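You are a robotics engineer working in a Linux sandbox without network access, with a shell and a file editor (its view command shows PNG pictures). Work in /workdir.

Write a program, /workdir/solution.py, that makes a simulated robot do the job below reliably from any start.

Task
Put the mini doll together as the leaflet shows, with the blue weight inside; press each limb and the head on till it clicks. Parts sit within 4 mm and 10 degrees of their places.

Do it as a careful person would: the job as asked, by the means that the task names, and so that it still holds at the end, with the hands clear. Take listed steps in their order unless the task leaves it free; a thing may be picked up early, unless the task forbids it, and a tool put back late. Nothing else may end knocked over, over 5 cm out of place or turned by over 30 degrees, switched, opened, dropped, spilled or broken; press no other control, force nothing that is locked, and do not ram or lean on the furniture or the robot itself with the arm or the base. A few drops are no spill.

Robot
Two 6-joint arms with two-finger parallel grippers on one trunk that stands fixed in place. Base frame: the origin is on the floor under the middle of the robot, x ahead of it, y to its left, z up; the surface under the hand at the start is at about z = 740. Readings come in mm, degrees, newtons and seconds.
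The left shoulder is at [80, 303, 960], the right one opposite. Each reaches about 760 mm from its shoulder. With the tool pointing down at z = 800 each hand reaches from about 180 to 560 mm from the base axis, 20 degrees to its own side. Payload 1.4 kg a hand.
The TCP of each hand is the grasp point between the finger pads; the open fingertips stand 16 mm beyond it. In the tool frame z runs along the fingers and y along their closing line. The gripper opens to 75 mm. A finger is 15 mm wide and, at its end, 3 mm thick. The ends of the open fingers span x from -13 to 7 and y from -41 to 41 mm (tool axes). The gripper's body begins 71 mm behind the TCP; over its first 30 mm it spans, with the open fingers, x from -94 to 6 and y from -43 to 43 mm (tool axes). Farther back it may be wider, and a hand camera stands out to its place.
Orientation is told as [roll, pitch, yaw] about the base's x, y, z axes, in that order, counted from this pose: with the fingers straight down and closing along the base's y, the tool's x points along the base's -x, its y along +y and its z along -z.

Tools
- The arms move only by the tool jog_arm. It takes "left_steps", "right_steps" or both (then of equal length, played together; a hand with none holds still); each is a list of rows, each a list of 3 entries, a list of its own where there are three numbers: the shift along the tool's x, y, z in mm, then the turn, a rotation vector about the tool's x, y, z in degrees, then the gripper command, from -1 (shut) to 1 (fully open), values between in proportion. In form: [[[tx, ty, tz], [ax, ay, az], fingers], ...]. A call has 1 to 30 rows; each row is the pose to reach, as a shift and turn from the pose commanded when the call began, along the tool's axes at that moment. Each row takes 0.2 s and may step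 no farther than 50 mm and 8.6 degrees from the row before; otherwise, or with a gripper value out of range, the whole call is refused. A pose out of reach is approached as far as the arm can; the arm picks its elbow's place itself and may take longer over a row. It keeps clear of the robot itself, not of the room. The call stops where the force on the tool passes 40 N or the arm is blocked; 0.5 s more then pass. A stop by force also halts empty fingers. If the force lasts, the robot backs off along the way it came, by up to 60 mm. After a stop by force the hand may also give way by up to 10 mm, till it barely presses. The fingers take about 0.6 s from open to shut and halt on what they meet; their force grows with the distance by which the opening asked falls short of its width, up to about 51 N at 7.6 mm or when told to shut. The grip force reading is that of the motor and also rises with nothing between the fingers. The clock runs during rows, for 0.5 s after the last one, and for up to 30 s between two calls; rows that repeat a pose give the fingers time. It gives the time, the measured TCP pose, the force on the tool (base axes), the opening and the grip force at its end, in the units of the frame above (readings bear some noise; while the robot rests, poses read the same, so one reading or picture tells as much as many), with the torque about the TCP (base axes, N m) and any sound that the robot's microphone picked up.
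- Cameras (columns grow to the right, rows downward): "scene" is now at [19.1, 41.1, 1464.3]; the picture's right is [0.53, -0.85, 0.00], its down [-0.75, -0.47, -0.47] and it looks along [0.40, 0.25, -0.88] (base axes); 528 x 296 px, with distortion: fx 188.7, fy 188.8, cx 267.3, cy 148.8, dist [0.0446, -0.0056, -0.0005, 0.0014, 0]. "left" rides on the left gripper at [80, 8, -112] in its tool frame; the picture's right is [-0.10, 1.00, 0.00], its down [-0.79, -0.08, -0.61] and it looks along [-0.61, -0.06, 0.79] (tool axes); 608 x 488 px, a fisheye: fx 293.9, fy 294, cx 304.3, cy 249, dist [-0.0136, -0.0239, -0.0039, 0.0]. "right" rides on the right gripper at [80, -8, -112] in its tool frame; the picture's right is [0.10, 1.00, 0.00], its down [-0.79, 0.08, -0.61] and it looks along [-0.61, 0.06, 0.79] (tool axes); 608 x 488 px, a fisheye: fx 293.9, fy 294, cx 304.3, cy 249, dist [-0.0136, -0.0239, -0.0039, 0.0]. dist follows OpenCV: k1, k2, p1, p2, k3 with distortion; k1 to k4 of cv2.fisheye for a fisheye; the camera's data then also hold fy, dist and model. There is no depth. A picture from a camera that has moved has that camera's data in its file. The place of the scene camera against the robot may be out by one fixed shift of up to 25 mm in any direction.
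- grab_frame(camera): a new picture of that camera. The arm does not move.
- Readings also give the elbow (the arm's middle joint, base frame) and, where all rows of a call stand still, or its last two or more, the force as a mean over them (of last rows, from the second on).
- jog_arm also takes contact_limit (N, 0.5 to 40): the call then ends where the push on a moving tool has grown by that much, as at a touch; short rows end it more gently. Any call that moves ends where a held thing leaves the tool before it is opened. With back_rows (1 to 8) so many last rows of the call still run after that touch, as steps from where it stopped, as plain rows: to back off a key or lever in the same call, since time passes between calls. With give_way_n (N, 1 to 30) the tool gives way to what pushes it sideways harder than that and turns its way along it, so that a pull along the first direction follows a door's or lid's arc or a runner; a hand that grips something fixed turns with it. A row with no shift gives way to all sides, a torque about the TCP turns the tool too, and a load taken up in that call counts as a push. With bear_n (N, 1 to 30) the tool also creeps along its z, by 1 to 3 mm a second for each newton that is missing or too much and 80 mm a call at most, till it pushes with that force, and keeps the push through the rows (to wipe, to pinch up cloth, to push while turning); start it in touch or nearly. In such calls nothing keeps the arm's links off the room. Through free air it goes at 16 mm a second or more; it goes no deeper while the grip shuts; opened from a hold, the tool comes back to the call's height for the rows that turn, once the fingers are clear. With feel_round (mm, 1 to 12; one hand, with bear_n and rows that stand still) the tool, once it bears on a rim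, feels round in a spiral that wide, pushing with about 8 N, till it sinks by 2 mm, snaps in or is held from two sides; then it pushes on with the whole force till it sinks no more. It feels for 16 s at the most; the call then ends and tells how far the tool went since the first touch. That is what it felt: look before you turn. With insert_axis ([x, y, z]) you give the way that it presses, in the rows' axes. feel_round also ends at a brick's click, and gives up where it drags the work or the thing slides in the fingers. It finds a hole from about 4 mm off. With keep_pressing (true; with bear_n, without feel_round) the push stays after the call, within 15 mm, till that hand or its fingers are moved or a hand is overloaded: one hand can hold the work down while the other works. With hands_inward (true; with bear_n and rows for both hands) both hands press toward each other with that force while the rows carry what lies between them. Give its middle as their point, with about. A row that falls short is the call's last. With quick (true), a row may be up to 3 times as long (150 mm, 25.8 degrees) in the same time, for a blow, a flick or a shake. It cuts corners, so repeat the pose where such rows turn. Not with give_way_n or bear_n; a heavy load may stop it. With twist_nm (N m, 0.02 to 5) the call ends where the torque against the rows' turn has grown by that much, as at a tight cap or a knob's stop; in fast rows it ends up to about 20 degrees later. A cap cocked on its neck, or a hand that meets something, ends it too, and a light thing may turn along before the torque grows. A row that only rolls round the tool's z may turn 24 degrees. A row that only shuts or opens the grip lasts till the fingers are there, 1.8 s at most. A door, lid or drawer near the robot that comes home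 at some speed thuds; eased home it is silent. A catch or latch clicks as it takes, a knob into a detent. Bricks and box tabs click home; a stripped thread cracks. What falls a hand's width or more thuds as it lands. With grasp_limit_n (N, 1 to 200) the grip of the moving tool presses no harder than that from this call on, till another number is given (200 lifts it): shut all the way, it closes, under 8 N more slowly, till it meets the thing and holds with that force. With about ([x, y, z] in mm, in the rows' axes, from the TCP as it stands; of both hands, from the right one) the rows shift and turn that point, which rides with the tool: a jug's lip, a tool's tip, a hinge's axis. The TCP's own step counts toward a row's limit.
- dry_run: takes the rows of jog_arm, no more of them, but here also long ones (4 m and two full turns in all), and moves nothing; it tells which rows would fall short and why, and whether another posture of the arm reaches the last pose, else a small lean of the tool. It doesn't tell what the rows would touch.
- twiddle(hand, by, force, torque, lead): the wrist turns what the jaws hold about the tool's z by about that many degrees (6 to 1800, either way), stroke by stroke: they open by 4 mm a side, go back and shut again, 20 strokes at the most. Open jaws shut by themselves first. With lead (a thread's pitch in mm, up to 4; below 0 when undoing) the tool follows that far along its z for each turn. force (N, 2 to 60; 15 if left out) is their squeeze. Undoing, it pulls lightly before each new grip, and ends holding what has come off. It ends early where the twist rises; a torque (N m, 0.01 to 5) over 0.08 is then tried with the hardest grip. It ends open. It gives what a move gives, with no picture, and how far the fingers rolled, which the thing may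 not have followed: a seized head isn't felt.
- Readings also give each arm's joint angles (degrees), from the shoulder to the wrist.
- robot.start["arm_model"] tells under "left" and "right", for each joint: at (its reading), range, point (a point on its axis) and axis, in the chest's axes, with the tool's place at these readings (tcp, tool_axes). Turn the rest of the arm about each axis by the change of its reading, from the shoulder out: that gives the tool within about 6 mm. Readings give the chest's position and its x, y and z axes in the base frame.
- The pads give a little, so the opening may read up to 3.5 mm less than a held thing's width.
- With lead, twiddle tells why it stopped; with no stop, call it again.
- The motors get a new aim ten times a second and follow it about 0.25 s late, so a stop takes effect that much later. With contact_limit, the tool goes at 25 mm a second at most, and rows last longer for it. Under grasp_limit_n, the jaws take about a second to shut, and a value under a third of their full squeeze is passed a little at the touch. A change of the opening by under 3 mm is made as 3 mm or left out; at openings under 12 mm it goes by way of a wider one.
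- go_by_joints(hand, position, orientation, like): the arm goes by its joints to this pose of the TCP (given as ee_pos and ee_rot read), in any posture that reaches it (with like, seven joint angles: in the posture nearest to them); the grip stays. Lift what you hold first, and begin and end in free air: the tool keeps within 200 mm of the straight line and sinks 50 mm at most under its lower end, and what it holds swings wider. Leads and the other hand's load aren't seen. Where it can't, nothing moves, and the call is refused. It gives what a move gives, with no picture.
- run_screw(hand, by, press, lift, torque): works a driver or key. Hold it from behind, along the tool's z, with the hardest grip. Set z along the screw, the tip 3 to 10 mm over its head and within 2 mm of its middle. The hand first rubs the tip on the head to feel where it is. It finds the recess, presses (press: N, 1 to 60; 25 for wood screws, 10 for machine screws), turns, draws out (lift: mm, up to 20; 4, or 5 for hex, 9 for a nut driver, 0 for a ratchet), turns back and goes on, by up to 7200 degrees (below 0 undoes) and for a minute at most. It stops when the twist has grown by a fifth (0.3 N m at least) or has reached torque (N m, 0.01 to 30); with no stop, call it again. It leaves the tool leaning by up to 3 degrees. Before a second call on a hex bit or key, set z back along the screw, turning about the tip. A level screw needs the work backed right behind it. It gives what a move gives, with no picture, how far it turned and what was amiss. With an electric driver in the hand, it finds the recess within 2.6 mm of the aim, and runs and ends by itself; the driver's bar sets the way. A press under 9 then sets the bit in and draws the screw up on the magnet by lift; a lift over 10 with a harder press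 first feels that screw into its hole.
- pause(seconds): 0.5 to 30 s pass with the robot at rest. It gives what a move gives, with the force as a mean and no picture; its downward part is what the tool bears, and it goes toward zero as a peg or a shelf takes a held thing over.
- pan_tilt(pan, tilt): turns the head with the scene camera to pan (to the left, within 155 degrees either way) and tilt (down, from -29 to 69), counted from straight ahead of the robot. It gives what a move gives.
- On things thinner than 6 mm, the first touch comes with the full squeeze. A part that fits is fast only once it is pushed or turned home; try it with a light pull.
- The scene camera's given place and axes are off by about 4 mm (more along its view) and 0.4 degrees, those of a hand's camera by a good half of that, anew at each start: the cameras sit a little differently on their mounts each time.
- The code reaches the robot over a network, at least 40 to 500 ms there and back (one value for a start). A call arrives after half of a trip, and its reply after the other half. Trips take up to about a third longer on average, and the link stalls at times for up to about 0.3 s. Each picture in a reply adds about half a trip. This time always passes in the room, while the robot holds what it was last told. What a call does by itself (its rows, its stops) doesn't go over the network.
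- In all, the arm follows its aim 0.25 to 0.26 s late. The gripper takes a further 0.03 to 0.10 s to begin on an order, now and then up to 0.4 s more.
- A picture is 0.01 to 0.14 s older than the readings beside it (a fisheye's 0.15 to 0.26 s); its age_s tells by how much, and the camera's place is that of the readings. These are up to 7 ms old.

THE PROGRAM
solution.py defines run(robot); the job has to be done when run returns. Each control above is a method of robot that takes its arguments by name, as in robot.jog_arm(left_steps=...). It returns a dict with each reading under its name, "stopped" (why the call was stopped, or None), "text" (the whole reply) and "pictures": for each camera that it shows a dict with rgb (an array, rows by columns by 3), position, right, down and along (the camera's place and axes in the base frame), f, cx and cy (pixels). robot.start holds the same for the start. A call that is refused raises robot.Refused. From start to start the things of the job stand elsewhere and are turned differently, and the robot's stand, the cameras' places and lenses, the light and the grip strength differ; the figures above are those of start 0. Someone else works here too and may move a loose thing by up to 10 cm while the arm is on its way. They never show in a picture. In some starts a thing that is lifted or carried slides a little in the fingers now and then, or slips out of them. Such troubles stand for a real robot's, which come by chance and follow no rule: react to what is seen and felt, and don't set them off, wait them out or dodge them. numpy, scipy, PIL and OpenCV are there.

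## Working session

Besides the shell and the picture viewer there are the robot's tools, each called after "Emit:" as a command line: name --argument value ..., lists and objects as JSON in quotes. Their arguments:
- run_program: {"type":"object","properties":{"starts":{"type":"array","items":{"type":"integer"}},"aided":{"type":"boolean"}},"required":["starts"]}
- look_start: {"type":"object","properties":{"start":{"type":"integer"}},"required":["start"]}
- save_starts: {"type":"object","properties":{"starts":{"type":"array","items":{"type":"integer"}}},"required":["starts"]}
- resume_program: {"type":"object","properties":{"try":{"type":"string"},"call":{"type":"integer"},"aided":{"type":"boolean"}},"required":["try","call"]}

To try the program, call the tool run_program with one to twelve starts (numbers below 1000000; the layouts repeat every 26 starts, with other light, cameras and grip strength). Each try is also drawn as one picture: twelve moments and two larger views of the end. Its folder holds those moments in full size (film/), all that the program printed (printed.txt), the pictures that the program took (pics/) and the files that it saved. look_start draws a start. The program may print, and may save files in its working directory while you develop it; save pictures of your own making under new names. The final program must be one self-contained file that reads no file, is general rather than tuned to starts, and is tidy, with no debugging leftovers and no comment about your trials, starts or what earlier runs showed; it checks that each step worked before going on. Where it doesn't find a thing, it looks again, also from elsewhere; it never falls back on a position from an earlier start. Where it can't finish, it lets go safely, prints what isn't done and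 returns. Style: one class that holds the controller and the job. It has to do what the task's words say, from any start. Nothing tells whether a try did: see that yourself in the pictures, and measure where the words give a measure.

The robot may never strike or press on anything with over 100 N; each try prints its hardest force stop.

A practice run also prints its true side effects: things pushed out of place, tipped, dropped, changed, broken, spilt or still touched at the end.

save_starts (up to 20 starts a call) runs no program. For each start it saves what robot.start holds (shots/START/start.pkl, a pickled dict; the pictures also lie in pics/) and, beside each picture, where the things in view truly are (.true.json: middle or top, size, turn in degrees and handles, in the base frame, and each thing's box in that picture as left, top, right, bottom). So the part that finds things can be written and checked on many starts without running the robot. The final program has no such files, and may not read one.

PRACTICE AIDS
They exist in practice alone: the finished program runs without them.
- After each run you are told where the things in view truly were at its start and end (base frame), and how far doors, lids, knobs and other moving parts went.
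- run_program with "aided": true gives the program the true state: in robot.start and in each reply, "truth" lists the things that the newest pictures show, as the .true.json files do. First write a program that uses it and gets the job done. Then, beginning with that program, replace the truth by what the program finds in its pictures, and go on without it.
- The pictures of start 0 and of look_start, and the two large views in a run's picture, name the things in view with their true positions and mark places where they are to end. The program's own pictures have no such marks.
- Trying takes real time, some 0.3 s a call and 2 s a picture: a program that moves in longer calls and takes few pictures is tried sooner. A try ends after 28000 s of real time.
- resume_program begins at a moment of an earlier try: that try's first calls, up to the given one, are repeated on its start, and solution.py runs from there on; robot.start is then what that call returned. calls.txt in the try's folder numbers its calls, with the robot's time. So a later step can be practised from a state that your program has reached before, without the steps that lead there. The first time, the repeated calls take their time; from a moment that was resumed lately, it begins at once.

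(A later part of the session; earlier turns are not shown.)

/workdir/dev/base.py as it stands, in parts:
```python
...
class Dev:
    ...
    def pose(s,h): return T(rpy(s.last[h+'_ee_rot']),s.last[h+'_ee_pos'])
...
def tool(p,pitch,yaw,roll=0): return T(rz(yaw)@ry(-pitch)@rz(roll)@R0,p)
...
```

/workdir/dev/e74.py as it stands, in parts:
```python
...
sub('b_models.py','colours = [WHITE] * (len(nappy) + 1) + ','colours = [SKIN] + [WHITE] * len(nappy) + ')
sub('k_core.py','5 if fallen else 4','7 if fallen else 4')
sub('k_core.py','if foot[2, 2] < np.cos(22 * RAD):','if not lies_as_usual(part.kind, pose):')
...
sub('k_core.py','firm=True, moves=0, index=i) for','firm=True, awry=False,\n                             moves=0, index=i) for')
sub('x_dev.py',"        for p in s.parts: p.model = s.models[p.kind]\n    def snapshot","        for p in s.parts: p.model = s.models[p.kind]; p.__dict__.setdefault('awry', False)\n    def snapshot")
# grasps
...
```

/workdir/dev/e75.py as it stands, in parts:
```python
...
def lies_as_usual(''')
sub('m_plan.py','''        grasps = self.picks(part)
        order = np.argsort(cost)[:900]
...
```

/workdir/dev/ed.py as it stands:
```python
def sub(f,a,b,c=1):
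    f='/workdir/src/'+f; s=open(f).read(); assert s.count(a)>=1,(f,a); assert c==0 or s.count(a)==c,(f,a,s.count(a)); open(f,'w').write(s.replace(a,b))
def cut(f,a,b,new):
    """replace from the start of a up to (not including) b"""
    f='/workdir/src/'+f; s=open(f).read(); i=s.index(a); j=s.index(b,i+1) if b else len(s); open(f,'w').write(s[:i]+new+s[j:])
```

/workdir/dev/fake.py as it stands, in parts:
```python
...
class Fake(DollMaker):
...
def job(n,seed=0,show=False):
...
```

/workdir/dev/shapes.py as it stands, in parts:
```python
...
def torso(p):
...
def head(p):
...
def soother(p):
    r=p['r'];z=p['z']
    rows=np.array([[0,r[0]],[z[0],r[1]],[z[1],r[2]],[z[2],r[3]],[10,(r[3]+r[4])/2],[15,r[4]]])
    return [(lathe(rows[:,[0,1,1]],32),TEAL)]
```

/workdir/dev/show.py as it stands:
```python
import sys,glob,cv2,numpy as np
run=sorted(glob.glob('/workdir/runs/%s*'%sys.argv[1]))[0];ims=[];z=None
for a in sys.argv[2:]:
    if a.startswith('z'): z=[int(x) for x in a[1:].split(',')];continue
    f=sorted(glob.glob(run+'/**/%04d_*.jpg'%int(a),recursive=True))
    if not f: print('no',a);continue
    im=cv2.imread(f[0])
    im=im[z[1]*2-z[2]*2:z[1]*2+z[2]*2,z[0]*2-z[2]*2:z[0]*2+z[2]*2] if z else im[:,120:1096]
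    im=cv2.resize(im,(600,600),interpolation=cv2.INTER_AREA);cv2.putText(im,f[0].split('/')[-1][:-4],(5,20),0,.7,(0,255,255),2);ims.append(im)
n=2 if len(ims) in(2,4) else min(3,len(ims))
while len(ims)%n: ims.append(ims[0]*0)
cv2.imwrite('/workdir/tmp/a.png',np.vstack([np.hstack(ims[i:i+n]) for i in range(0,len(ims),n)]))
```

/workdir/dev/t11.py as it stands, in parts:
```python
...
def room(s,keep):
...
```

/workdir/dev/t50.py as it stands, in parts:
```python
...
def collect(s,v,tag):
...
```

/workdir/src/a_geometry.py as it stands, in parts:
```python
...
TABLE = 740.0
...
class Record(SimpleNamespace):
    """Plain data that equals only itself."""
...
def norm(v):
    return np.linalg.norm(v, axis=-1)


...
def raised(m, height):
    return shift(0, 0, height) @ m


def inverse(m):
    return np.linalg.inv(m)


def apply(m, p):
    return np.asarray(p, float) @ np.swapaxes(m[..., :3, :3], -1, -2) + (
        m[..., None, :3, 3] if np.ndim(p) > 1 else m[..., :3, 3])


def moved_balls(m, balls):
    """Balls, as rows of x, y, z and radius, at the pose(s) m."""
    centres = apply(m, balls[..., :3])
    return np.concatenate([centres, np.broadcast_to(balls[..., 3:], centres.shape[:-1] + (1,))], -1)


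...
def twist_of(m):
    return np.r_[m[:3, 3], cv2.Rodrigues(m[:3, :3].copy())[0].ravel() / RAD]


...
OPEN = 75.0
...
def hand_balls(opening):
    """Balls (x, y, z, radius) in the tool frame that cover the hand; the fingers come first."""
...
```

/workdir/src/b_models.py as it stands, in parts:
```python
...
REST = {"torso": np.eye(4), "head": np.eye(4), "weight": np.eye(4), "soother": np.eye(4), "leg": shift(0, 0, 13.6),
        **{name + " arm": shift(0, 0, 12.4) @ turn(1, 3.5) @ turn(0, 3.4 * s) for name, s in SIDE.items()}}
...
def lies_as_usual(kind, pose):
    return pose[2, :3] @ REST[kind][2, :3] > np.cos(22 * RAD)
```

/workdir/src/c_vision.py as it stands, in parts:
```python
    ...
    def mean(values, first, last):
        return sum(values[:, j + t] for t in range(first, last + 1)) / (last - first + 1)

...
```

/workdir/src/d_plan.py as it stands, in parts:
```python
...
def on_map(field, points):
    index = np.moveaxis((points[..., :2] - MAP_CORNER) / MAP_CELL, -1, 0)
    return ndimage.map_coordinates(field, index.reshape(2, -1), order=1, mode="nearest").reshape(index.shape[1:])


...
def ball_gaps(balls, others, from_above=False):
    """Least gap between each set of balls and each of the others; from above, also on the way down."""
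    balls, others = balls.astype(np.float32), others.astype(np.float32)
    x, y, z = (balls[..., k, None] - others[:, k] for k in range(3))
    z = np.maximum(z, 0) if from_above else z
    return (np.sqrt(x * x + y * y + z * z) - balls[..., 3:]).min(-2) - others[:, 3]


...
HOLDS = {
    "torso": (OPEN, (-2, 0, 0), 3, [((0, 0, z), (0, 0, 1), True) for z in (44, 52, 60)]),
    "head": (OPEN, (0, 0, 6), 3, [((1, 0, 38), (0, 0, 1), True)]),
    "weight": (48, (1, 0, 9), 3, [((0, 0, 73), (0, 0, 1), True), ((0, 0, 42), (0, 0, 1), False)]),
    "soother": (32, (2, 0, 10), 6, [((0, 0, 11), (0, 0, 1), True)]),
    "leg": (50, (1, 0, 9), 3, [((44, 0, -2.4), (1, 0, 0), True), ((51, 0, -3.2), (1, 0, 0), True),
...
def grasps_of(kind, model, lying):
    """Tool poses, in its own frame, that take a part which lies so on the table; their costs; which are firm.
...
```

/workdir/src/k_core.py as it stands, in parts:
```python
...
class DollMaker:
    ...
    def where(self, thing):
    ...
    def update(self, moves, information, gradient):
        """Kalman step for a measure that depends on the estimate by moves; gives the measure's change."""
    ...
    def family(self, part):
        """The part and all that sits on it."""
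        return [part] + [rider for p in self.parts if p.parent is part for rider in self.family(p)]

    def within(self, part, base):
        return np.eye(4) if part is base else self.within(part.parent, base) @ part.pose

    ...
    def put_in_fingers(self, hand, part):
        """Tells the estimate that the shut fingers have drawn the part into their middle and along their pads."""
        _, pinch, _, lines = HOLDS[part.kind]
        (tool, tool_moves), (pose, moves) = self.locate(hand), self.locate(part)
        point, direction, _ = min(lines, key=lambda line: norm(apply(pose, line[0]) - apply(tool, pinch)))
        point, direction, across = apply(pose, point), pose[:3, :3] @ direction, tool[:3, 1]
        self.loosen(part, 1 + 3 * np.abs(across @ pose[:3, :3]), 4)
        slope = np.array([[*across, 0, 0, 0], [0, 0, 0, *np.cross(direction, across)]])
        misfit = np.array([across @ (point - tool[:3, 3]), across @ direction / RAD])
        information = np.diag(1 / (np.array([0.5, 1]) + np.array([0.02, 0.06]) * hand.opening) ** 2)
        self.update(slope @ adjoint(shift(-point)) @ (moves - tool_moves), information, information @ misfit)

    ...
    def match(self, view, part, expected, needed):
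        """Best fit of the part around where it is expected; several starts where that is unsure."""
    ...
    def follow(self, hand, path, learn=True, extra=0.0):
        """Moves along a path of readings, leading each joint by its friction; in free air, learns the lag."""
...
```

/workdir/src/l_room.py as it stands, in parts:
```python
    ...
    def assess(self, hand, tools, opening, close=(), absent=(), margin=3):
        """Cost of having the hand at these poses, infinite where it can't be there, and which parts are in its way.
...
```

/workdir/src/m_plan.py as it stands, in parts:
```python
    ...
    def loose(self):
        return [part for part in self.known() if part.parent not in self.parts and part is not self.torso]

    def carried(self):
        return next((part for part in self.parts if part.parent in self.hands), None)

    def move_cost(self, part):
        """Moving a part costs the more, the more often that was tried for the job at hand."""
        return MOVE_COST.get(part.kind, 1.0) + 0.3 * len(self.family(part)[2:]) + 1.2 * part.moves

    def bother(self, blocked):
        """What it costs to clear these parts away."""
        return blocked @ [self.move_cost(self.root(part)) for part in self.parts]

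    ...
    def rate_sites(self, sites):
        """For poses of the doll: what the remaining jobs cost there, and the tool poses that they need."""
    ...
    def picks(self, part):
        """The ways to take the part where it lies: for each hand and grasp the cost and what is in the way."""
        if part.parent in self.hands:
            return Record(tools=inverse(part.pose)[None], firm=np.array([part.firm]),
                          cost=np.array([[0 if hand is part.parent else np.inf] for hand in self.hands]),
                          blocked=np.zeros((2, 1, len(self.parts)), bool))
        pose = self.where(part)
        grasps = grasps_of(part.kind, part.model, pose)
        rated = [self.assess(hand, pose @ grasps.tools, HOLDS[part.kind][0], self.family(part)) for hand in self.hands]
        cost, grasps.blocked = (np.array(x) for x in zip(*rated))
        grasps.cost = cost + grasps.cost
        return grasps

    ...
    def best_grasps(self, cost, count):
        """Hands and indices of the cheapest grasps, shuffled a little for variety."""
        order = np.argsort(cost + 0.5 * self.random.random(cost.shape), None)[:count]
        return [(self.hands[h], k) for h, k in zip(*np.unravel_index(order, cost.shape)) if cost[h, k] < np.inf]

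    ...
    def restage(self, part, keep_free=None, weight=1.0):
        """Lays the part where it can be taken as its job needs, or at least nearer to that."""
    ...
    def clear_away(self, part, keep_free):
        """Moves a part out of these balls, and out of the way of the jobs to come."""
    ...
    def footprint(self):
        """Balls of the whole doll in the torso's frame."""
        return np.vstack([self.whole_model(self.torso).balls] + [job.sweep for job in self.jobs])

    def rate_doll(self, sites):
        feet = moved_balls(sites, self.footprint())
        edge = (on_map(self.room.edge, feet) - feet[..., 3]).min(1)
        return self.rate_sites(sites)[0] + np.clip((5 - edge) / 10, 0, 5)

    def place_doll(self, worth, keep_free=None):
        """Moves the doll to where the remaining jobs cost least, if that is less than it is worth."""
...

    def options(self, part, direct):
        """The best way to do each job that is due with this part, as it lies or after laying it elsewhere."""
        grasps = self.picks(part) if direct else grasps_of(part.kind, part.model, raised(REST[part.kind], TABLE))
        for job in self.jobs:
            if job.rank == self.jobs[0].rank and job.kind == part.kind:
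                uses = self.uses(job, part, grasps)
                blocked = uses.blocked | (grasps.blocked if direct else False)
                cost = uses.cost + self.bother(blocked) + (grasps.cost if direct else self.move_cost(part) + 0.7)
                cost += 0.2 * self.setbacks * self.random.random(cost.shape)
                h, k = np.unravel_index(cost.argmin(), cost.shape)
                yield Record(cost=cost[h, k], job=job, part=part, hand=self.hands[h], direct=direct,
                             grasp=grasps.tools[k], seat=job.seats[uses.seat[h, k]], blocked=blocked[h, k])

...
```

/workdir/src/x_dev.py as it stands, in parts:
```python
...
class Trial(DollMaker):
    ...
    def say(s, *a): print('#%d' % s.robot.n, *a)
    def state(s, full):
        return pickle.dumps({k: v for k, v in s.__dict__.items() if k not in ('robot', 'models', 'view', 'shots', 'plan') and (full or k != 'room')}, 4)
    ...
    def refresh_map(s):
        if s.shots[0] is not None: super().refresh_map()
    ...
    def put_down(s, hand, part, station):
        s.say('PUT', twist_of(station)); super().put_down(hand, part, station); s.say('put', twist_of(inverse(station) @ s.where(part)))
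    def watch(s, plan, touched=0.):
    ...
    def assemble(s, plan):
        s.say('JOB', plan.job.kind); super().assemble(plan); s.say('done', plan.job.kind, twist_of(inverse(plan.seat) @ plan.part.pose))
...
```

```bash
cd /workdir/dev; export OMP_NUM_THREADS=1 OPENBLAS_NUM_THREADS=1; cp -r ../src ../old/src_3004; cat > e76.py <<'E'
from ed import *
sub('m_plan.py','''        pose = self.where(part)
        grasps = grasps_of(part.kind, part.model, pose)
        rated = [self.assess(hand, pose @ grasps.tools, HOLDS[part.kind][0], self.family(part)) for hand in self.hands]
''','''        handle = self.head if self.head.parent is part else part
        grasps = grasps_of(handle.kind, handle.model, self.where(handle))
        grasps.tools = self.within(handle, part) @ grasps.tools
        rated = [self.assess(hand, self.where(part) @ grasps.tools, HOLDS[part.kind][0], self.family(part))
                 for hand in self.hands]
''')
sub('k_core.py','''        point, direction, across = apply(pose, point), pose[:3, :3] @ direction, tool[:3, 1]
''','''        point, direction, across = apply(pose, point), pose[:3, :3] @ direction, tool[:3, 1]
        point += direction * (direction @ (apply(tool, pinch) - point))
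''')
sub('m_plan.py','''    def rate_doll(self, sites):
        feet = moved_balls(sites, self.footprint())
        edge = (on_map(self.room.edge, feet) - feet[..., 3]).min(1)
        return self.rate_sites(sites)[0] + np.clip((5 - edge) / 10, 0, 5)
''','''    def hems_in(self, sites, part):
        """For poses of the doll: whether, once it is whole, it keeps the hands from this part."""
        grasps, blocked = self.picks(part), norm(sites[:, :3, 3] - self.where(part)[:3, 3]) < 280
        for _, k in self.best_grasps(grasps.cost, 25):
            tools = inverse(sites[blocked]) @ self.where(part) @ grasps.tools[k]
            balls = moved_balls(tools, hand_balls(HOLDS[part.kind][0]))
            blocked[blocked] = ball_gaps(balls, self.footprint(), True).min(1) < 8
        return blocked

    def rate_doll(self, sites):
        feet = moved_balls(sites, self.footprint())
        edge = (on_map(self.room.edge, feet) - feet[..., 3]).min(1)
        cost = self.rate_sites(sites)[0] + np.clip((5 - edge) / 10, 0, 5)
        return cost + 1.5 * self.hems_in(sites, self.soother) if self.soother in self.loose() else cost
''')
cut('m_plan.py','    def options(self',None,'''    def options(self, job, part, direct):
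        """The best way to do the job with this part, as it lies or after laying it elsewhere."""
        grasps = self.picks(part) if direct else grasps_of(part.kind, part.model, raised(REST[part.kind], TABLE))
        uses = self.uses(job, part, grasps)
        blocked = uses.blocked | (grasps.blocked if direct else False)
        cost = uses.cost + self.bother(blocked) + (grasps.cost if direct else self.move_cost(part) + 0.7)
        cost += 0.2 * self.setbacks * self.random.random(cost.shape)
        h, k = np.unravel_index(cost.argmin(), cost.shape)
        return Record(cost=cost[h, k], job=job, part=part, hand=self.hands[h], direct=direct, grasp=grasps.tools[k],
                      seat=job.seats[uses.seat[h, k]], blocked=blocked[h, k],
                      ready=direct and cost[h, k] < np.inf and not blocked[h, k].any())

    def cheapest(self, rank):
        """The best plan for a job of this rank; its cost is infinite where the doll has to be moved first."""
        plans = [self.options(job, part, direct) for job in self.jobs for part in self.loose() for direct in (True, False)
                 if job.rank == rank and job.kind == part.kind and self.carried() in (None, part)
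                 and lies_as_usual("torso", self.where(self.torso))]
        return min(plans, key=lambda plan: plan.cost, default=Record(cost=np.inf, ready=False))

    def after_head(self, plan):
        """The plan for the job that follows the head, as things will stand then."""
        pose, self.head.pose, self.head.parent = self.head.pose, plan.seat, self.torso
        later = self.cheapest(plan.job.rank + 1)
        self.head.pose, self.head.parent = pose, None
        return later

    def prepare(self):
        """The next job with its part, hand, grasp and seat; or None after a move that makes one easier.

        The doll is easier to move and to get past without its head, so the way for the soother is made before.
        """
        self.depth, load, site = 0, self.carried(), self.where(self.torso)
        self.refresh_map()
        best = self.cheapest(self.jobs[0].rank)
        if best.ready and best.part is self.head and not load and self.soother in self.loose():
            later = self.after_head(best)
            if not later.ready and self.soother.moves + self.torso.moves + self.setbacks < 3:
                best = later
        if load not in (None, self.torso) and not (best.ready and self.setbacks < 3):
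            self.restage(load)
        elif best.cost == np.inf:
            self.place_doll(np.inf)
        elif not load and (best.cost > 3 or not self.done) and self.place_doll(
                self.rate_doll(site[None])[0] + max(best.cost - 4, 0) - self.move_cost(self.torso)):
            pass
        elif best.blocked.any():
            lanes = np.array([site @ best.seat] + [self.where(best.part)] * best.direct) @ best.grasp
            self.clear_away(self.parts[best.blocked.argmax()], moved_balls(lanes, hand_balls(OPEN)).reshape(-1, 4))
        elif not best.direct:
            self.restage(best.part)
        else:
            return best
        return None
''')
sub('x_dev.py',"s.say('put', twist_of(inverse(station) @ s.where(part)))","s.say('put', part.pose is not None and twist_of(inverse(station) @ s.where(part)))")
E
python3 e76.py; grep -n "options(" *.py | head; cat > w2.py <<'E'
from fake import *
import gc
def go(run,name):
    t=state(run,name); s=Fake.__new__(Fake); s.__dict__.update(t.__dict__); s.log=[]; s.film=[]; s.calls=s.looks=0; s.setbacks=0; t0=time.time()
    try:
        for i in range(12):
            if not s.jobs: break
            plan=s.prepare()
            if plan: s.assemble(plan)
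    except Setback as e: s.log.append('SETBACK %s'%e)
    print(run,name,'%.0fs'%(time.time()-t0),len(s.jobs),' '.join(s.log),flush=True)
if __name__=='__main__':
  for a in sys.argv[1:]: go(*a.split(':')); gc.collect()
E
python3 w2.py 047_start7:P0755 047_start9:P0775 047_start10:P1042 047_start7:P0682 047_start9:P0724 047_start10:P0997
```

```text
base.py:4:np.set_printoptions(precision=2,suppress=True,linewidth=170)
e76.py:34:cut('m_plan.py','    def options(self',None,'''    def options(self, job, part, direct):
e76.py:48:        plans = [self.options(job, part, direct) for job in self.jobs for part in self.loose() for direct in (True, False)
fl.py:2:np.set_printoptions(precision=2,suppress=True,linewidth=200)
t25.py:3:    def options(s,part,direct):
t25.py:4:        for p in super().options(part,direct):
t64.py:10:print(R[60:90]); np.set_printoptions(precision=6); print(p['right'],p['down'],p['along'])
w1.py:9:        for p in s.options(s.soother,d): print('  option',d,p.cost,p.hand.name,p.blocked.nonzero()[0],tilt_of(s.where(s.soother)@p.grasp))
047_start7 P0755 4s 0 L:torso(44)>587,83,130 R:soother(48)*47
047_start9 P0775 6s 0 L:torso(40)>523,32,-87 L:soother(40)>500,-130,0 R:soother(-24)*65
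047_start10 P1042 5s 0 L:torso(24)>464,109,-71 R:soother(32)>571,-113,88 R:soother(-24)*65
047_start7 P0682 4s 0 R:soother(44)>510,-219,8 R:head(40)*40 R:soother(-24)*66
047_start9 P0724 4s 0 L:soother(52)>564,233,77 R:head(48)*47 L:soother(-24)*66
047_start10 P0997 5s 0 L:torso(24)>470,112,86 R:soother(32)>491,-12,35 L:head(44)*44 L:soother(-24)*66
```

```bash
cd /workdir; awk '/^#668 /{p=1} /^#780 /{p=0} p' runs/047_start10/printed.txt | cut -c1-170 | sed 's/  */ /g' | head -90
```

```text
#668 look left True head:0.96/423/2 right:0.93/247/0
#668 put [-6.51 6.58 -1.26 -0.56 -1.5 -8.34]
#668 JOB right arm
#668 PICK left right arm at [662.94 313.24 751.16 -3.23 -5.42 155.3 ] tilt 44
#671 look left True head:0.96/275/0 right:0.89/295/2 sooth:0.95/29/0
#674 look left True head:0.85/285/0 right:0.90/334/10 sooth:0.94/28/0
#677 look left True head:0.78/291/0 right:0.90/335/4 sooth:0.92/28/0
#679 look left True head:0.82/223/0 right:0.85/317/0 sooth:0.87/28/0
#686 look left True head:0.81/274/3 right:0.87/267/1 sooth:0.87/28/0
#687 picked 22.6 [ 1.18 -0.1 0.99 1.51 2.38 -2.11]
#690 look left True torso:0.81/309/1 leg:0.94/228/1 leg:0.86/182/0 right:0.84/228/0 sooth:0.90/29/2
#691 look left True torso:0.81/304/0 leg:0.94/228/0 leg:0.88/181/0 right:0.85/233/0 sooth:0.93/29/0
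#698 look right True torso:0.78/220/0 head:0.94/72/0 weigh:0.89/43/0 lefta:0.98/112/0 right:0.90/116/0 sooth:0.88/32/0
#699 look left True torso:0.74/215/0 weigh:0.97/33/1 leg:0.90/254/0 leg:0.85/100/0 lefta:0.80/60/0 right:0.76/99/0 sooth:0.94/35/0
#699 read [30.44 -0.14 9.29] seen [31.22 0.36 9.77 -0.93 -1.23 -0.74] F [-0.1 0.7 1.3]
#702 look right True torso:0.77/225/0 weigh:0.94/43/0 lefta:0.97/114/0 right:0.91/133/0 sooth:0.91/32/0
#703 look left True torso:0.74/224/0 weigh:1.00/30/0 leg:0.89/289/0 leg:0.81/142/0 lefta:0.59/73/0 right:0.75/115/0 sooth:0.91/37/0
#703 read [ 9.52 0.64 -0.71] seen [ 9.48 0.64 -0.54 0.22 0.49 0.59] F [-3. 1. 1.1]
#707 look right True torso:0.76/224/0 weigh:0.93/43/0 lefta:0.97/114/0 right:0.91/134/0 sooth:0.92/32/0
#708 look left True torso:0.78/210/0 weigh:1.01/31/0 leg:0.90/288/0 leg:0.86/125/0 lefta:0.56/66/0 right:0.73/108/0 sooth:0.95/37/0
#708 read [10.11 0.13 -2.09] seen [10.15 0.25 -2.14 0.21 -0.03 0.15] F [-1.1 0.3 0.4]
#711 look right True torso:0.76/224/0 weigh:0.92/43/0 lefta:0.98/115/0 right:0.85/134/1 sooth:0.92/32/0
#712 look left True torso:0.81/255/0 !weigh:0.90/26/0 leg:0.91/286/0 leg:0.81/162/0 lefta:0.70/90/0 right:0.74/123/0 sooth:0.93/37/0
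#712 read [ 9.63 -5.76 5.2 ] seen [ 9.47 -5.73 4.9 -1.26 0.19 -0. ] F [-0.7 0.5 -0.2]
#715 look right True torso:0.75/226/0 weigh:0.94/43/0 lefta:0.97/115/0 right:0.90/130/0 sooth:0.95/32/0
#716 look left True torso:0.75/208/0 weigh:1.02/34/0 leg:0.89/287/0 leg:0.84/122/0 !lefta:0.44/61/0 right:0.78/107/0 sooth:0.95/36/0
#716 read [10.65 1.54 -2.31] seen [10.61 1.51 -1.88 -0.52 -0.15 -0.26] F [-3. 0.9 0.8]
#720 look right True torso:0.75/227/0 weigh:0.91/43/0 lefta:0.97/115/0 right:0.92/127/0 sooth:0.95/32/0
#721 look left True torso:0.79/228/0 weigh:0.99/34/0 leg:0.90/287/0 leg:0.84/128/0 lefta:0.64/67/0 right:0.71/107/0 sooth:0.94/37/0
#721 read [10.07 0.14 -0.25] seen [10.13 0.14 -0.05 -0.62 -0.1 -0.09] F [-3.2 -0.1 -0.2]
#723 look right True torso:0.73/212/0 weigh:0.95/43/0 lefta:0.95/96/2 right:0.83/126/3 sooth:0.92/32/0
#724 look left True torso:0.81/221/1 weigh:0.99/29/0 leg:0.90/302/1 leg:0.86/144/0 lefta:0.66/88/0 right:0.66/107/0 sooth:0.93/37/2
#724 read [ 3.31 -1.1 -0.51] seen [ 6.77 0.74 -0.92 -0.19 0.87 3.02] F [-1.2 1.9 0.6]
#728 look right True torso:0.75/232/0 weigh:0.93/43/0 lefta:0.98/96/0 right:0.88/136/3 sooth:0.95/32/0
#729 look left True torso:0.72/201/0 weigh:0.91/34/1 leg:0.90/288/0 leg:0.85/131/0 lefta:0.72/66/0 right:0.73/107/0 sooth:0.94/37/0
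#729 read [11.15 0.24 1.04] seen [10.56 1.35 0.53 -0.59 -0.14 0.37] F [ 3.2 -0.2 -1.1]
#731 look right True torso:0.67/219/2 weigh:0.94/42/0 lefta:0.87/80/6 right:0.63/133/2 sooth:0.95/31/0
#732 look left True torso:0.83/228/1 weigh:0.99/35/0 leg:0.90/304/2 leg:0.81/170/1 lefta:0.69/88/0 right:0.76/142/0 sooth:0.94/38/0
#732 read [ 2.52 3.28 -0.45] seen [ 7.28 5.72 -1.09 1.27 1.65 4.32] F [-2.8 1.2 -0.2]
#735 look right True torso:0.74/206/1 weigh:0.88/42/0 lefta:0.72/86/3 right:0.87/133/5 sooth:0.97/32/0
#736 look left True torso:0.74/220/3 !weigh:0.73/30/0 leg:0.90/286/1 leg:0.80/137/4 lefta:0.66/78/1 right:0.74/104/0 sooth:0.94/39/0
#736 read [11.43 -2.72 1.79] seen [ 9.6 -0.94 2.08 -0.89 -1.26 0.63] F [ 4.1 0.4 -1.3]
#740 look right True torso:0.75/194/0 weigh:0.86/42/0 lefta:0.91/83/1 right:0.89/118/0 sooth:0.96/32/0
#741 look left True torso:0.74/226/1 !weigh:0.84/25/0 leg:0.89/285/0 leg:0.88/132/0 lefta:0.76/82/0 right:0.81/100/0 sooth:0.96/39/0
#741 read [ 9.17 -4.04 -0.53] seen [ 9.27 -4.05 0.9 -1.1 -0.4 0.3 ] F [ 0.7 0.1 -0.2]
#745 look right True torso:0.76/205/0 weigh:0.84/42/0 lefta:0.93/86/0 right:0.90/137/0 sooth:0.95/32/0
#746 look left True torso:0.74/198/0 weigh:0.93/32/1 leg:0.90/286/0 leg:0.85/128/0 lefta:0.78/65/0 right:0.75/112/0 sooth:0.93/38/0
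#746 read [10.88 0.28 -1.61] seen [10.85 0.76 -1.95 -0.24 -0.06 0.47] F [2.1 0.2 0.2]
#749 look right True torso:0.75/204/0 weigh:0.89/42/0 lefta:0.94/87/0 right:0.88/133/0 sooth:0.93/32/0
#750 look left True torso:0.80/216/0 weigh:0.94/29/0 leg:0.90/285/0 leg:0.86/126/0 lefta:0.75/73/0 right:0.76/108/0 sooth:0.95/38/0
#750 read [11.23 -1.46 1.3 ] seen [11.26 -1.23 1.09 -0.64 -0.1 -0.08] F [ 4. 0. -1.7]
#752 look right True torso:0.74/183/2 !head:0.72/17/1 weigh:0.93/42/0 lefta:0.92/85/1 right:0.83/121/2 sooth:0.89/32/1
#753 look left True torso:0.85/222/1 weigh:0.97/27/0 leg:0.90/294/0 leg:0.87/135/0 lefta:0.74/83/0 right:0.75/110/0 sooth:0.94/39/3
#753 read [ 3.76 -0.65 0.06] seen [ 7.78 -0.48 -1.44 0.67 2.42 1.55] F [-0.5 0.8 0.2]
#758 look right True torso:0.70/196/2 !head:0.97/17/0 weigh:0.83/42/0 lefta:0.58/81/2 right:0.88/127/3 sooth:0.88/31/0
#759 look left True torso:0.75/230/3 !weigh:0.78/29/0 leg:0.90/285/1 leg:0.78/137/4 lefta:0.57/82/0 right:0.81/104/0 sooth:0.95/36/0
#759 read [10.15 -0.79 3.26] seen [ 8.12 0.25 4.14 -0.52 -1.05 0.61] F [ 4.5 0.1 -1.1]
#762 look right True torso:0.74/202/0 weigh:0.90/43/0 lefta:0.89/83/2 right:0.90/124/0 sooth:0.85/31/0
#763 look left True torso:0.77/213/1 weigh:0.86/33/1 leg:0.90/286/0 leg:0.85/130/1 lefta:0.77/56/0 right:0.74/105/0 sooth:0.96/39/0
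#763 read [9.84 0.33 0.16] seen [ 9.36 1.17 0.57 -0.89 -0.84 -0.02] F [ 3.3 0.2 -0.8]
#765 look right True torso:0.72/172/0 !head:0.78/19/1 weigh:0.91/43/0 lefta:0.93/82/0 right:0.86/117/1 sooth:0.96/31/0
#766 look left True torso:0.79/238/0 weigh:1.00/31/0 leg:0.88/300/0 leg:0.86/141/0 lefta:0.78/75/0 right:0.80/101/0 sooth:0.93/40/1
#766 read [ 3.94 0.87 -0.99] seen [5.46 1.37 0.32 0.12 0.29 1.68] F [-3.5 1.4 1.5]
Setback: the right arm won't enter
#766 RECOVER [('assemble', 2359), ('assemble', 2144), ('engage', 2086)]
#778 PICK left right arm at [502.04 129.88 897.63 -0.81 -0.1 78.07] tilt 39
```

```bash
cd /workdir; awk '$1>=699 && $1<=766' runs/047_start10/dbg/follow.txt | python3 -c "
import sys,numpy as np
np.set_printoptions(precision=1,suppress=True,linewidth=200)
for l in sys.stdin:
    a=np.array(l.split(),float); q0,c0,goal,c1,q1=a[4:].reshape(5,6)
    print(int(a[0]),int(a[1]),int(a[2]),int(a[3]),'goal',goal,'move',goal-q0,'miss',q1-goal,'cmd-goal',c1-goal)
"
```

```text
700 0 1 4 goal [ 10.8  44.4  84.7  41.3  47.9 -73.1] move [ 1.1  1.5  0.3 -2.8 -1.1  2.6] miss [-0.  -0.   0.1 -0.2  0.1  0.2] cmd-goal [ 0.3  0.7  0.4 -0.5 -0.6  0.3]
701 0 0 7 goal [ 11.9  44.4  84.6  40.3  48.1 -71.5] move [ 1.2  0.1 -0.2 -0.8  0.1  1.3] miss [ 0.1  0.   0.2 -0.2  0.   0.3] cmd-goal [ 0.3  0.7 -0.5 -0.4 -0.1  0.3]
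705 0 1 3 goal [ 10.9  44.6  84.   42.1  48.4 -73.5] move [-1.1  0.2 -0.8  2.   0.3 -2.3] miss [-0.1 -0.2  0.7 -0.4 -0.   0. ] cmd-goal [-0.2  0.7 -0.5  0.5  0.5 -0.4]
706 0 0 7 goal [ 12.1  44.7  83.9  41.1  48.6 -72. ] move [ 1.2  0.2 -0.8 -0.6  0.2  1.5] miss [ 0.1  0.2  0.1 -0.2  0.2  0.1] cmd-goal [ 0.3  0.7 -0.6 -0.4  0.5  0.3]
709 0 1 3 goal [ 11.   44.6  83.7  42.5  48.6 -73.6] move [-1.2 -0.4 -0.3  1.6 -0.2 -1.7] miss [ 0.1  0.2  0.1  0.1 -0.1  0.1] cmd-goal [-0.2 -1.2 -0.6  0.6 -0.6 -0.4]
710 0 0 6 goal [ 12.1  44.6  83.6  41.5  48.7 -72.1] move [ 1.1 -0.1 -0.2 -1.   0.2  1.4] miss [-0.  -0.2 -0.4 -0.5  0.1 -0.2] cmd-goal [ 0.3 -1.3 -0.6 -0.4  0.5  0.3]
713 0 1 4 goal [ 11.1  44.1  85.1  41.6  48.7 -73.7] move [-1.  -0.3  1.9  0.5 -0.2 -1.4] miss [ 0.1 -0.4  0.4 -0.3  0.1  0.1] cmd-goal [-0.2 -1.3  0.3  0.6 -0.6 -0.4]
714 0 0 6 goal [ 12.2  44.2  85.   40.6  48.9 -72.2] move [ 1.   0.4 -0.5 -0.7  0.1  1.4] miss [-0.   0.1  0.1 -0.4  0.2 -0.3] cmd-goal [ 0.3  0.7 -0.6 -0.4  0.5  0.3]
718 0 1 3 goal [ 11.   44.2  84.7  41.8  48.7 -73.7] move [-1.2 -0.  -0.3  1.6 -0.4 -1.1] miss [-0.   0.  -0.   0.4  0.  -0.3] cmd-goal [-0.2 -0.2 -0.6  0.7 -0.6 -0.4]
719 0 0 7 goal [ 12.2  44.3  84.6  40.9  48.9 -72.1] move [ 1.2  0.1 -0.  -1.4  0.1  1.8] miss [ 0.  -0.1  0.  -0.5  0.2 -0.1] cmd-goal [ 0.3  0.7 -0.6 -0.4  0.5  0.3]
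722 0 0 8 goal [ 13.3  44.5  84.4  40.   49.1 -70.7] move [ 1.1  0.2 -0.3 -0.4 -0.   1.6] miss [-0.3  0.   0.1 -0.6  0.  -0.1] cmd-goal [ 0.3  0.7 -0.6 -0.4 -0.   0.3]
726 0 1 4 goal [ 11.7  45.9  81.   45.5  49.4 -76.5] move [-1.3  1.4 -3.4  6.1  0.3 -5.8] miss [-0.1  0.5 -0.5  0.2  0.1 -0.1] cmd-goal [-0.2  0.7 -0.6  0.6  0.5 -0.3]
727 0 0 7 goal [ 12.8  45.9  81.1  44.5  49.5 -75.1] move [ 1.2 -0.5  0.6 -1.2  0.1  1.5] miss [-0.2  0.  -0.2  0.1  0.  -0.3] cmd-goal [ 0.3 -1.2  0.2 -0.4  0.5  0.3]
730 0 0 8 goal [ 13.8  46.6  79.7  45.   49.4 -74.4] move [ 1.1  0.7 -1.2  0.4 -0.1  1. ] miss [-0.2 -0.1  0.4  0.  -0.2 -0.1] cmd-goal [ 0.3  0.6 -0.5  0.5 -0.6  0.3]
733 0 1 4 goal [ 12.6  49.4  73.5  52.1  50.6 -81.5] move [-0.9  2.8 -6.6  7.1  1.4 -7. ] miss [-0.1 -0.1  0.1  0.1 -0.1  0.1] cmd-goal [-0.2  0.7 -0.5  0.5  0.5 -0.3]
734 0 0 6 goal [ 13.7  49.2  73.9  51.   50.7 -80.1] move [ 1.2 -0.1  0.3 -1.2  0.3  1.3] miss [-0.2 -0.2  0.2 -0.2 -0.  -0.3] cmd-goal [ 0.3 -1.2  0.2 -0.4  0.5  0.3]
738 0 1 3 goal [ 11.9  50.9  71.5  54.1  49.3 -83.2] move [-1.6  1.9 -2.6  3.3 -1.4 -2.9] miss [ 0.1 -0.3  0.5 -0.5  0.3  0.2] cmd-goal [-0.2  0.7 -0.5  0.5 -0.6 -0.3]
739 0 0 6 goal [ 13.   50.7  71.9  53.   49.3 -81.7] move [ 1.   0.1 -0.1 -0.7 -0.3  1.3] miss [ 0.2 -0.1  0.1 -0.9  0.2  0.3] cmd-goal [ 0.3  0.8 -0.6 -0.4 -0.7  0.3]
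743 0 1 3 goal [ 11.8  51.1  71.8  54.4  49.1 -83.5] move [-1.3  0.5 -0.3  2.3 -0.5 -2.1] miss [-0.  -0.2  0.1 -0.7 -0.1  0.4] cmd-goal [-0.2  0.8 -0.6  0.6 -0.7 -0.4]
744 0 0 7 goal [ 12.9  50.9  72.2  53.2  49.1 -82.1] move [ 1.1  0.   0.3 -0.5  0.1  1.1] miss [-0.1 -0.1  0.4 -0.7  0.1  0.3] cmd-goal [ 0.3 -0.2  0.2 -0.4  0.5  0.3]
747 0 1 3 goal [ 11.8  51.3  71.   55.1  49.1 -83.7] move [-1.   0.6 -1.6  2.5 -0.1 -2. ] miss [ 0.   0.1  0.1 -0.1 -0.1 -0.2] cmd-goal [-0.2  0.8 -0.7  0.7 -0.7 -0.5]
748 0 0 6 goal [ 12.9  51.1  71.4  54.   49.2 -82.3] move [ 1.1 -0.4  0.4 -1.   0.1  1.7] miss [-0.1 -0.1 -0.1 -0.2  0.2 -0.3] cmd-goal [ 0.3 -1.2  0.2 -0.4  0.5  0.3]
751 0 0 9 goal [ 14.   51.   71.5  53.1  49.3 -80.9] move [ 1.2  0.   0.2 -0.7 -0.1  1.7] miss [-0.3 -0.   0.2 -0.3  0.   0. ] cmd-goal [ 0.3 -0.2  0.2 -0.4 -0.1  0.3]
756 0 1 3 goal [ 13.2  50.5  70.9  55.2  51.7 -83.6] move [-0.5 -0.5 -0.8  2.4  2.4 -2.7] miss [ 0.1 -0.1 -0.5  0.3  0.1  0.2] cmd-goal [-0.2 -1.2 -0.7  0.8  0.5 -0.4]
757 0 0 6 goal [ 14.3  50.3  71.3  54.1  51.7 -82.2] move [ 1.  -0.1  0.9 -1.4 -0.   1.2] miss [-0.  -0.2 -0.2 -0.   0.   0. ] cmd-goal [ 0.3 -1.2  0.2 -0.4 -0.1  0.3]
760 0 1 4 goal [ 12.6  51.8  69.7  56.1  50.6 -85.1] move [-1.7  1.6 -1.5  2.1 -1.1 -2.9] miss [ 0.1  0.2 -0.1  0.2  0.1 -0.3] cmd-goal [-0.2  0.8 -0.6  0.7 -0.7 -0.5]
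761 0 0 6 goal [ 13.6  51.5  70.2  55.   50.6 -83.7] move [ 1.  -0.5  0.6 -1.4 -0.1  1.7] miss [ 0.  -0.3  0.1 -0.1 -0.  -0.2] cmd-goal [ 0.3 -1.2  0.2 -0.4 -0.7  0.3]
764 0 0 8 goal [ 14.4  52.4  69.   55.3  49.8 -82.9] move [ 0.7  1.1 -1.3  0.5 -0.9  1. ] miss [-0.2 -0.1 -0.   0.3  0.3 -0.1] cmd-goal [ 0.3  0.7 -0.5  0.6 -0.7  0.3]
```

```bash
cd /workdir/dev; export OMP_NUM_THREADS=1 OPENBLAS_NUM_THREADS=1; python3 show.py 047_start10 711 712 723 724 731 732 && echo ok
```

```text
ok
```

View /workdir/tmp/a.png

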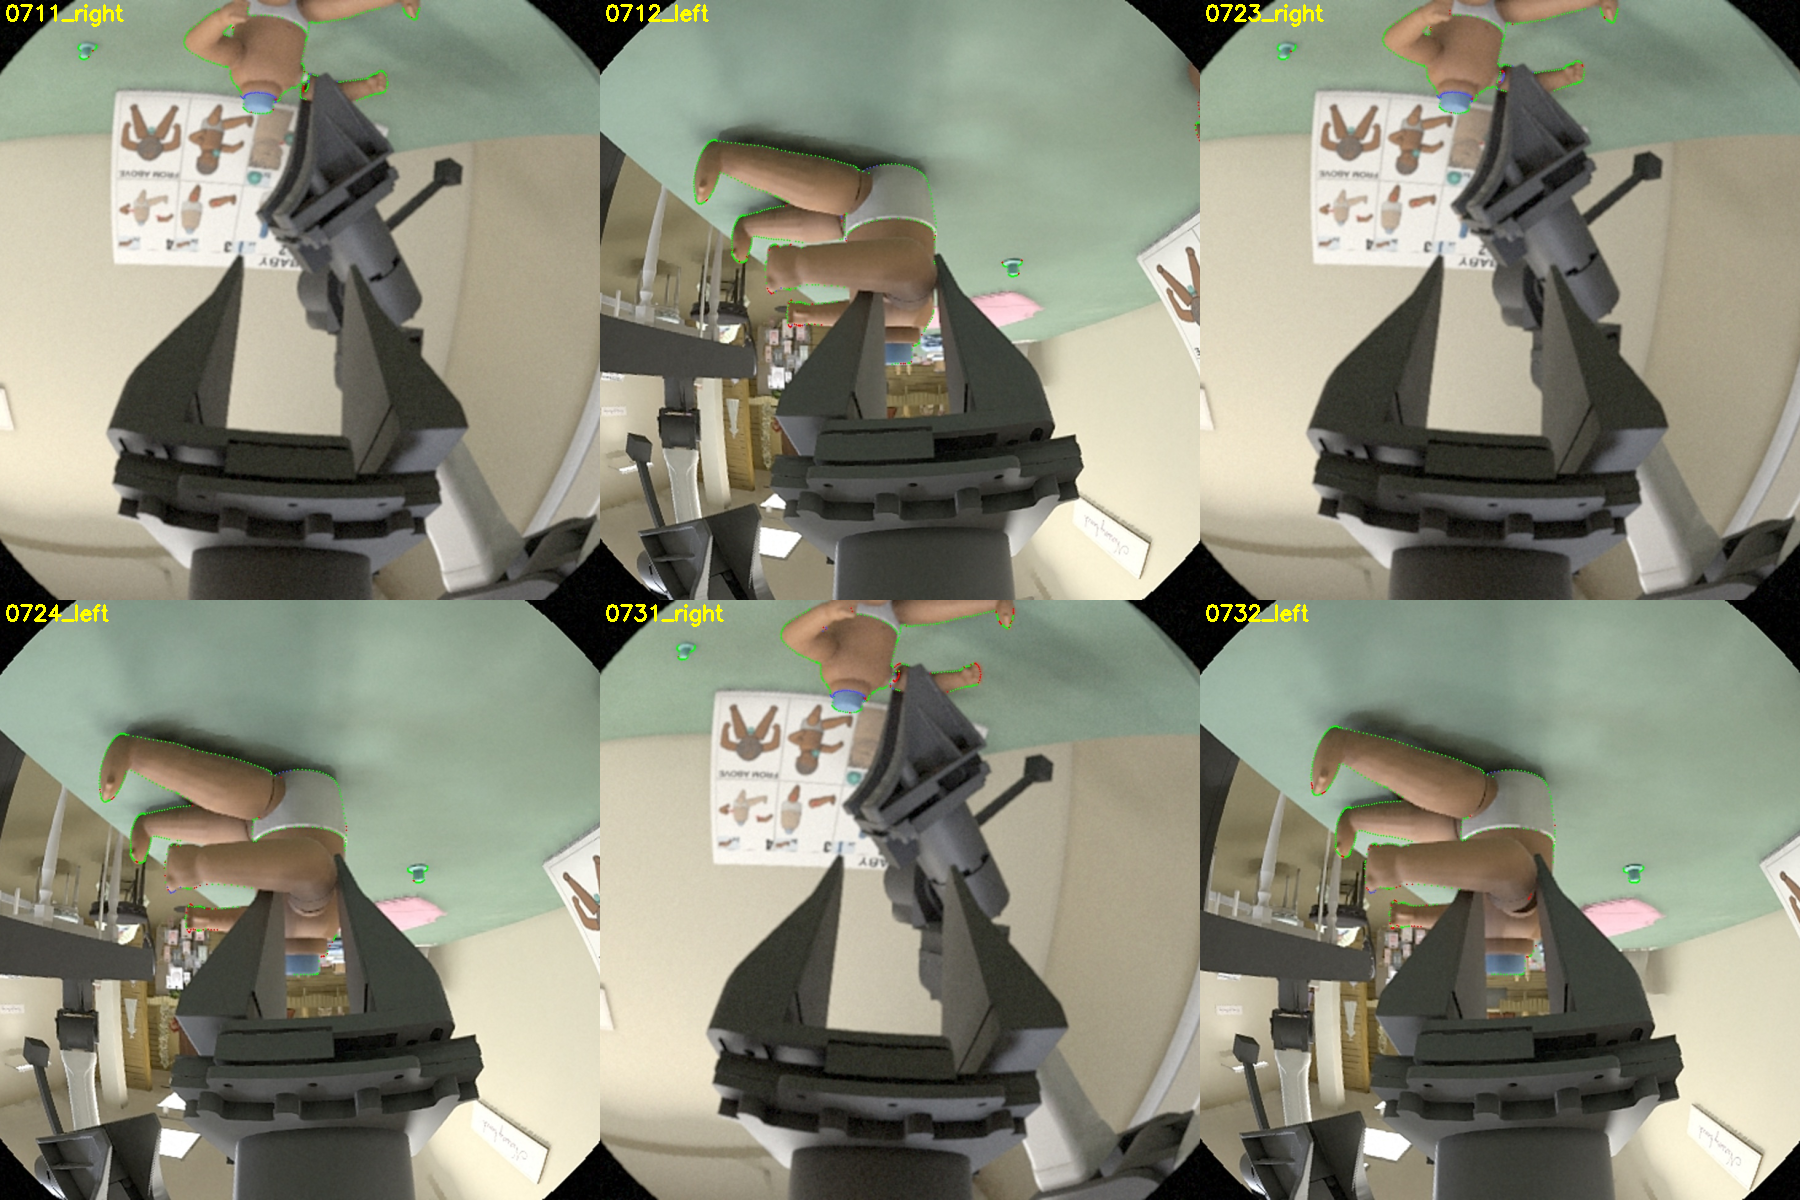

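```bash
cd /workdir; ls runs | tr '\n' ' ' | tail -c 900; cat > dev/w3.py <<'E'
import glob,re,numpy as np,sys
np.set_printoptions(precision=2,suppress=True,linewidth=200)
res={}
for f in sorted(glob.glob('/workdir/runs/04[0-9]*/printed.txt')+glob.glob('/workdir/runs/03[4-9]*/printed.txt')):
    kind=None
    for l in open(f):
        m=re.match(r'#\d+ JOB (.*)',l)
        if m: kind=m.group(1).split()[-1]; n=0
        if ' read ' in l: n+=1 if kind else 0
        if kind and (' HOLD' in l or ' done ' in l or ' pulse ' in l or 'enter' in l):
            res.setdefault(kind,[]).append(n if 'enter' not in l else 99); kind=None
for k,v in res.items(): print(k,len(v),sorted(v))
E
python3 dev/w3.py
cat > dev/w4.py <<'E'
import glob,numpy as np
np.set_printoptions(precision=2,suppress=True,linewidth=200)
rows=[]
for f in sorted(glob.glob('/workdir/runs/04[0-9]*/dbg/follow.txt')):
    A=np.loadtxt(f,ndmin=2); last={}
    for a in A:
        h=int(a[1]); q0,c0,g,c1,q1=a[4:].reshape(5,6)
        if h in last and a[2]==0 and a[3]>=6 and np.abs(g-q0).max()<4 and np.abs(last[h][1]-c0).max()<1e-2:
            rows.append((q0,c0,g,c1,q1,last[h][0],np.full(6,last[h][2])))
        last[h]=(q1-q0,c1,a[2])
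R=np.array(rows); q0,c0,g,c1,q1,prev,learn=R.transpose(1,0,2); print(len(R))
mv=g-q0; rms=lambda x:np.sqrt(np.mean(x**2)) if len(x) else np.nan
for j in range(6):
    print('joint',j+1)
    for name,m in (('same big',(mv*prev>0)&(abs(mv)>.5)&(abs(prev)>.2)),('same small',(mv*prev>0)&(abs(mv)<.5)&(abs(prev)>.2)),('rev big',(mv*prev<0)&(abs(mv)>.5)&(abs(prev)>.2)),('rev small',(mv*prev<0)&(abs(mv)<.5)&(abs(prev)>.2)),('cmd still',abs(c1-c0)<.1)):
        m=m[:,j]; s=np.sign(mv[m,j])
        e=(q1-g)[m,j]*s; inc=((q1-q0)-(c1-c0))[m,j]*s
        print('   %-10s n=%3d  goal err %.2f±%.2f   increment err %.2f±%.2f'%(name,m.sum(),e.mean(),e.std(),inc.mean(),inc.std()))
E
python3 dev/w4.py
```

```text
start39 014_start65 015_start13 016_start13 017_start13 018_start13 019_start13 020_start13 021_start13 022_start13 023_start13 024_start13 025_start0 025_start1 025_start10 025_start11 025_start2 025_start3 025_start4 025_start5 025_start6 025_start7 025_start8 025_start9 026_start12 026_start13 026_start14 026_start15 026_start16 026_start17 026_start18 026_start19 026_start20 026_start21 026_start22 026_start23 027_start24 027_start25 028_start9 029_start10 030_start10 031_start10 032_start10 033_start10 034_start10 035_start10 036_start0 036_start1 036_start16 036_start24 036_start4 036_start8 037_start24 038_start24 039_start0 040_start0 040_start1 040_start16 040_start24 040_start4 040_start8 041_start0 042_start0 043_start16 044_start16 045_start0 045_start2 045_start24 045_start3 045_start4 045_start5 046_start1 046_start11 046_start6 047_start10 047_start7 047_start8 047_start9 leg 41 [3, 3, 4, 4, 4, 4, 4, 4, 4, 4, 4, 5, 5, 5, 5, 5, 5, 5, 5, 5, 5, 6, 6, 6, 6, 6, 6, 6, 6, 6, 7, 7, 7, 7, 7, 8, 8, 8, 10, 11, 20]
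arm 40 [3, 3, 3, 4, 4, 4, 4, 4, 4, 4, 4, 4, 4, 4, 4, 4, 4, 4, 5, 5, 5, 5, 6, 6, 6, 6, 6, 6, 7, 7, 7, 7, 7, 8, 8, 8, 9, 9, 13, 99]
head 19 [4, 4, 4, 4, 4, 4, 4, 4, 4, 5, 5, 5, 5, 5, 5, 6, 7, 9, 10]
soother 18 [2, 2, 2, 3, 4, 4, 4, 6, 6, 6, 9, 13, 15, 99, 99, 99, 99, 99]
weight 20 [2, 3, 4, 4, 4, 4, 4, 5, 5, 5, 5, 5, 5, 5, 5, 6, 6, 7, 7, 9]
376
joint 1
   same big   n=131  goal err -0.09±0.13   increment err -0.06±0.16
   same small n= 26  goal err -0.02±0.06   increment err -0.06±0.11
   rev big    n=137  goal err -0.03±0.10   increment err -0.53±0.14
   rev small  n= 36  goal err 0.08±0.09   increment err -0.37±0.19
   cmd still  n= 16  goal err -0.02±0.05   increment err 0.03±0.07
joint 2
   same big   n=111  goal err 0.03±0.15   increment err 0.02±0.16
   same small n= 51  goal err 0.07±0.23   increment err 0.23±0.45
   rev big    n=103  goal err 0.03±0.17   increment err -1.77±0.37
   rev small  n= 67  goal err 0.08±0.18   increment err -1.50±0.49
   cmd still  n=  7  goal err -0.07±0.16   increment err 0.09±0.14
joint 3
   same big   n=150  goal err -0.04±0.33   increment err 0.04±0.43
   same small n= 36  goal err 0.19±0.36   increment err 0.31±0.41
   rev big    n=133  goal err -0.08±0.40   increment err -0.98±0.53
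   rev small  n= 42  goal err 0.09±0.28   increment err -0.63±0.36
   cmd still  n= 13  goal err 0.25±0.26   increment err 0.46±0.35
joint 4
   same big   n=134  goal err -0.05±0.45   increment err 0.04±0.55
   same small n= 22  goal err 0.15±0.31   increment err 0.05±0.29
   rev big    n=177  goal err -0.03±0.46   increment err -0.89±0.48
   rev small  n= 26  goal err 0.13±0.26   increment err -0.83±0.48
   cmd still  n=  4  goal err -0.07±0.15   increment err 0.20±0.12
joint 5
   same big   n= 32  goal err 0.03±0.20   increment err 0.11±0.25
   same small n=107  goal err 0.05±0.17   increment err 0.07±0.21
   rev big    n= 27  goal err -0.05±0.26   increment err -0.84±0.26
   rev small  n=126  goal err 0.08±0.19   increment err -0.76±0.27
   cmd still  n= 29  goal err 0.05±0.16   increment err 0.15±0.17
joint 6
   same big   n=122  goal err -0.12±0.22   increment err -0.03±0.28
   same small n= 35  goal err -0.04±0.10   increment err -0.01±0.21
   rev big    n=104  goal err -0.10±0.24   increment err -0.85±0.29
   rev small  n= 53  goal err 0.05±0.12   increment err -0.62±0.21
   cmd still  n= 16  goal err -0.03±0.09   increment err 0.01±0.08
```

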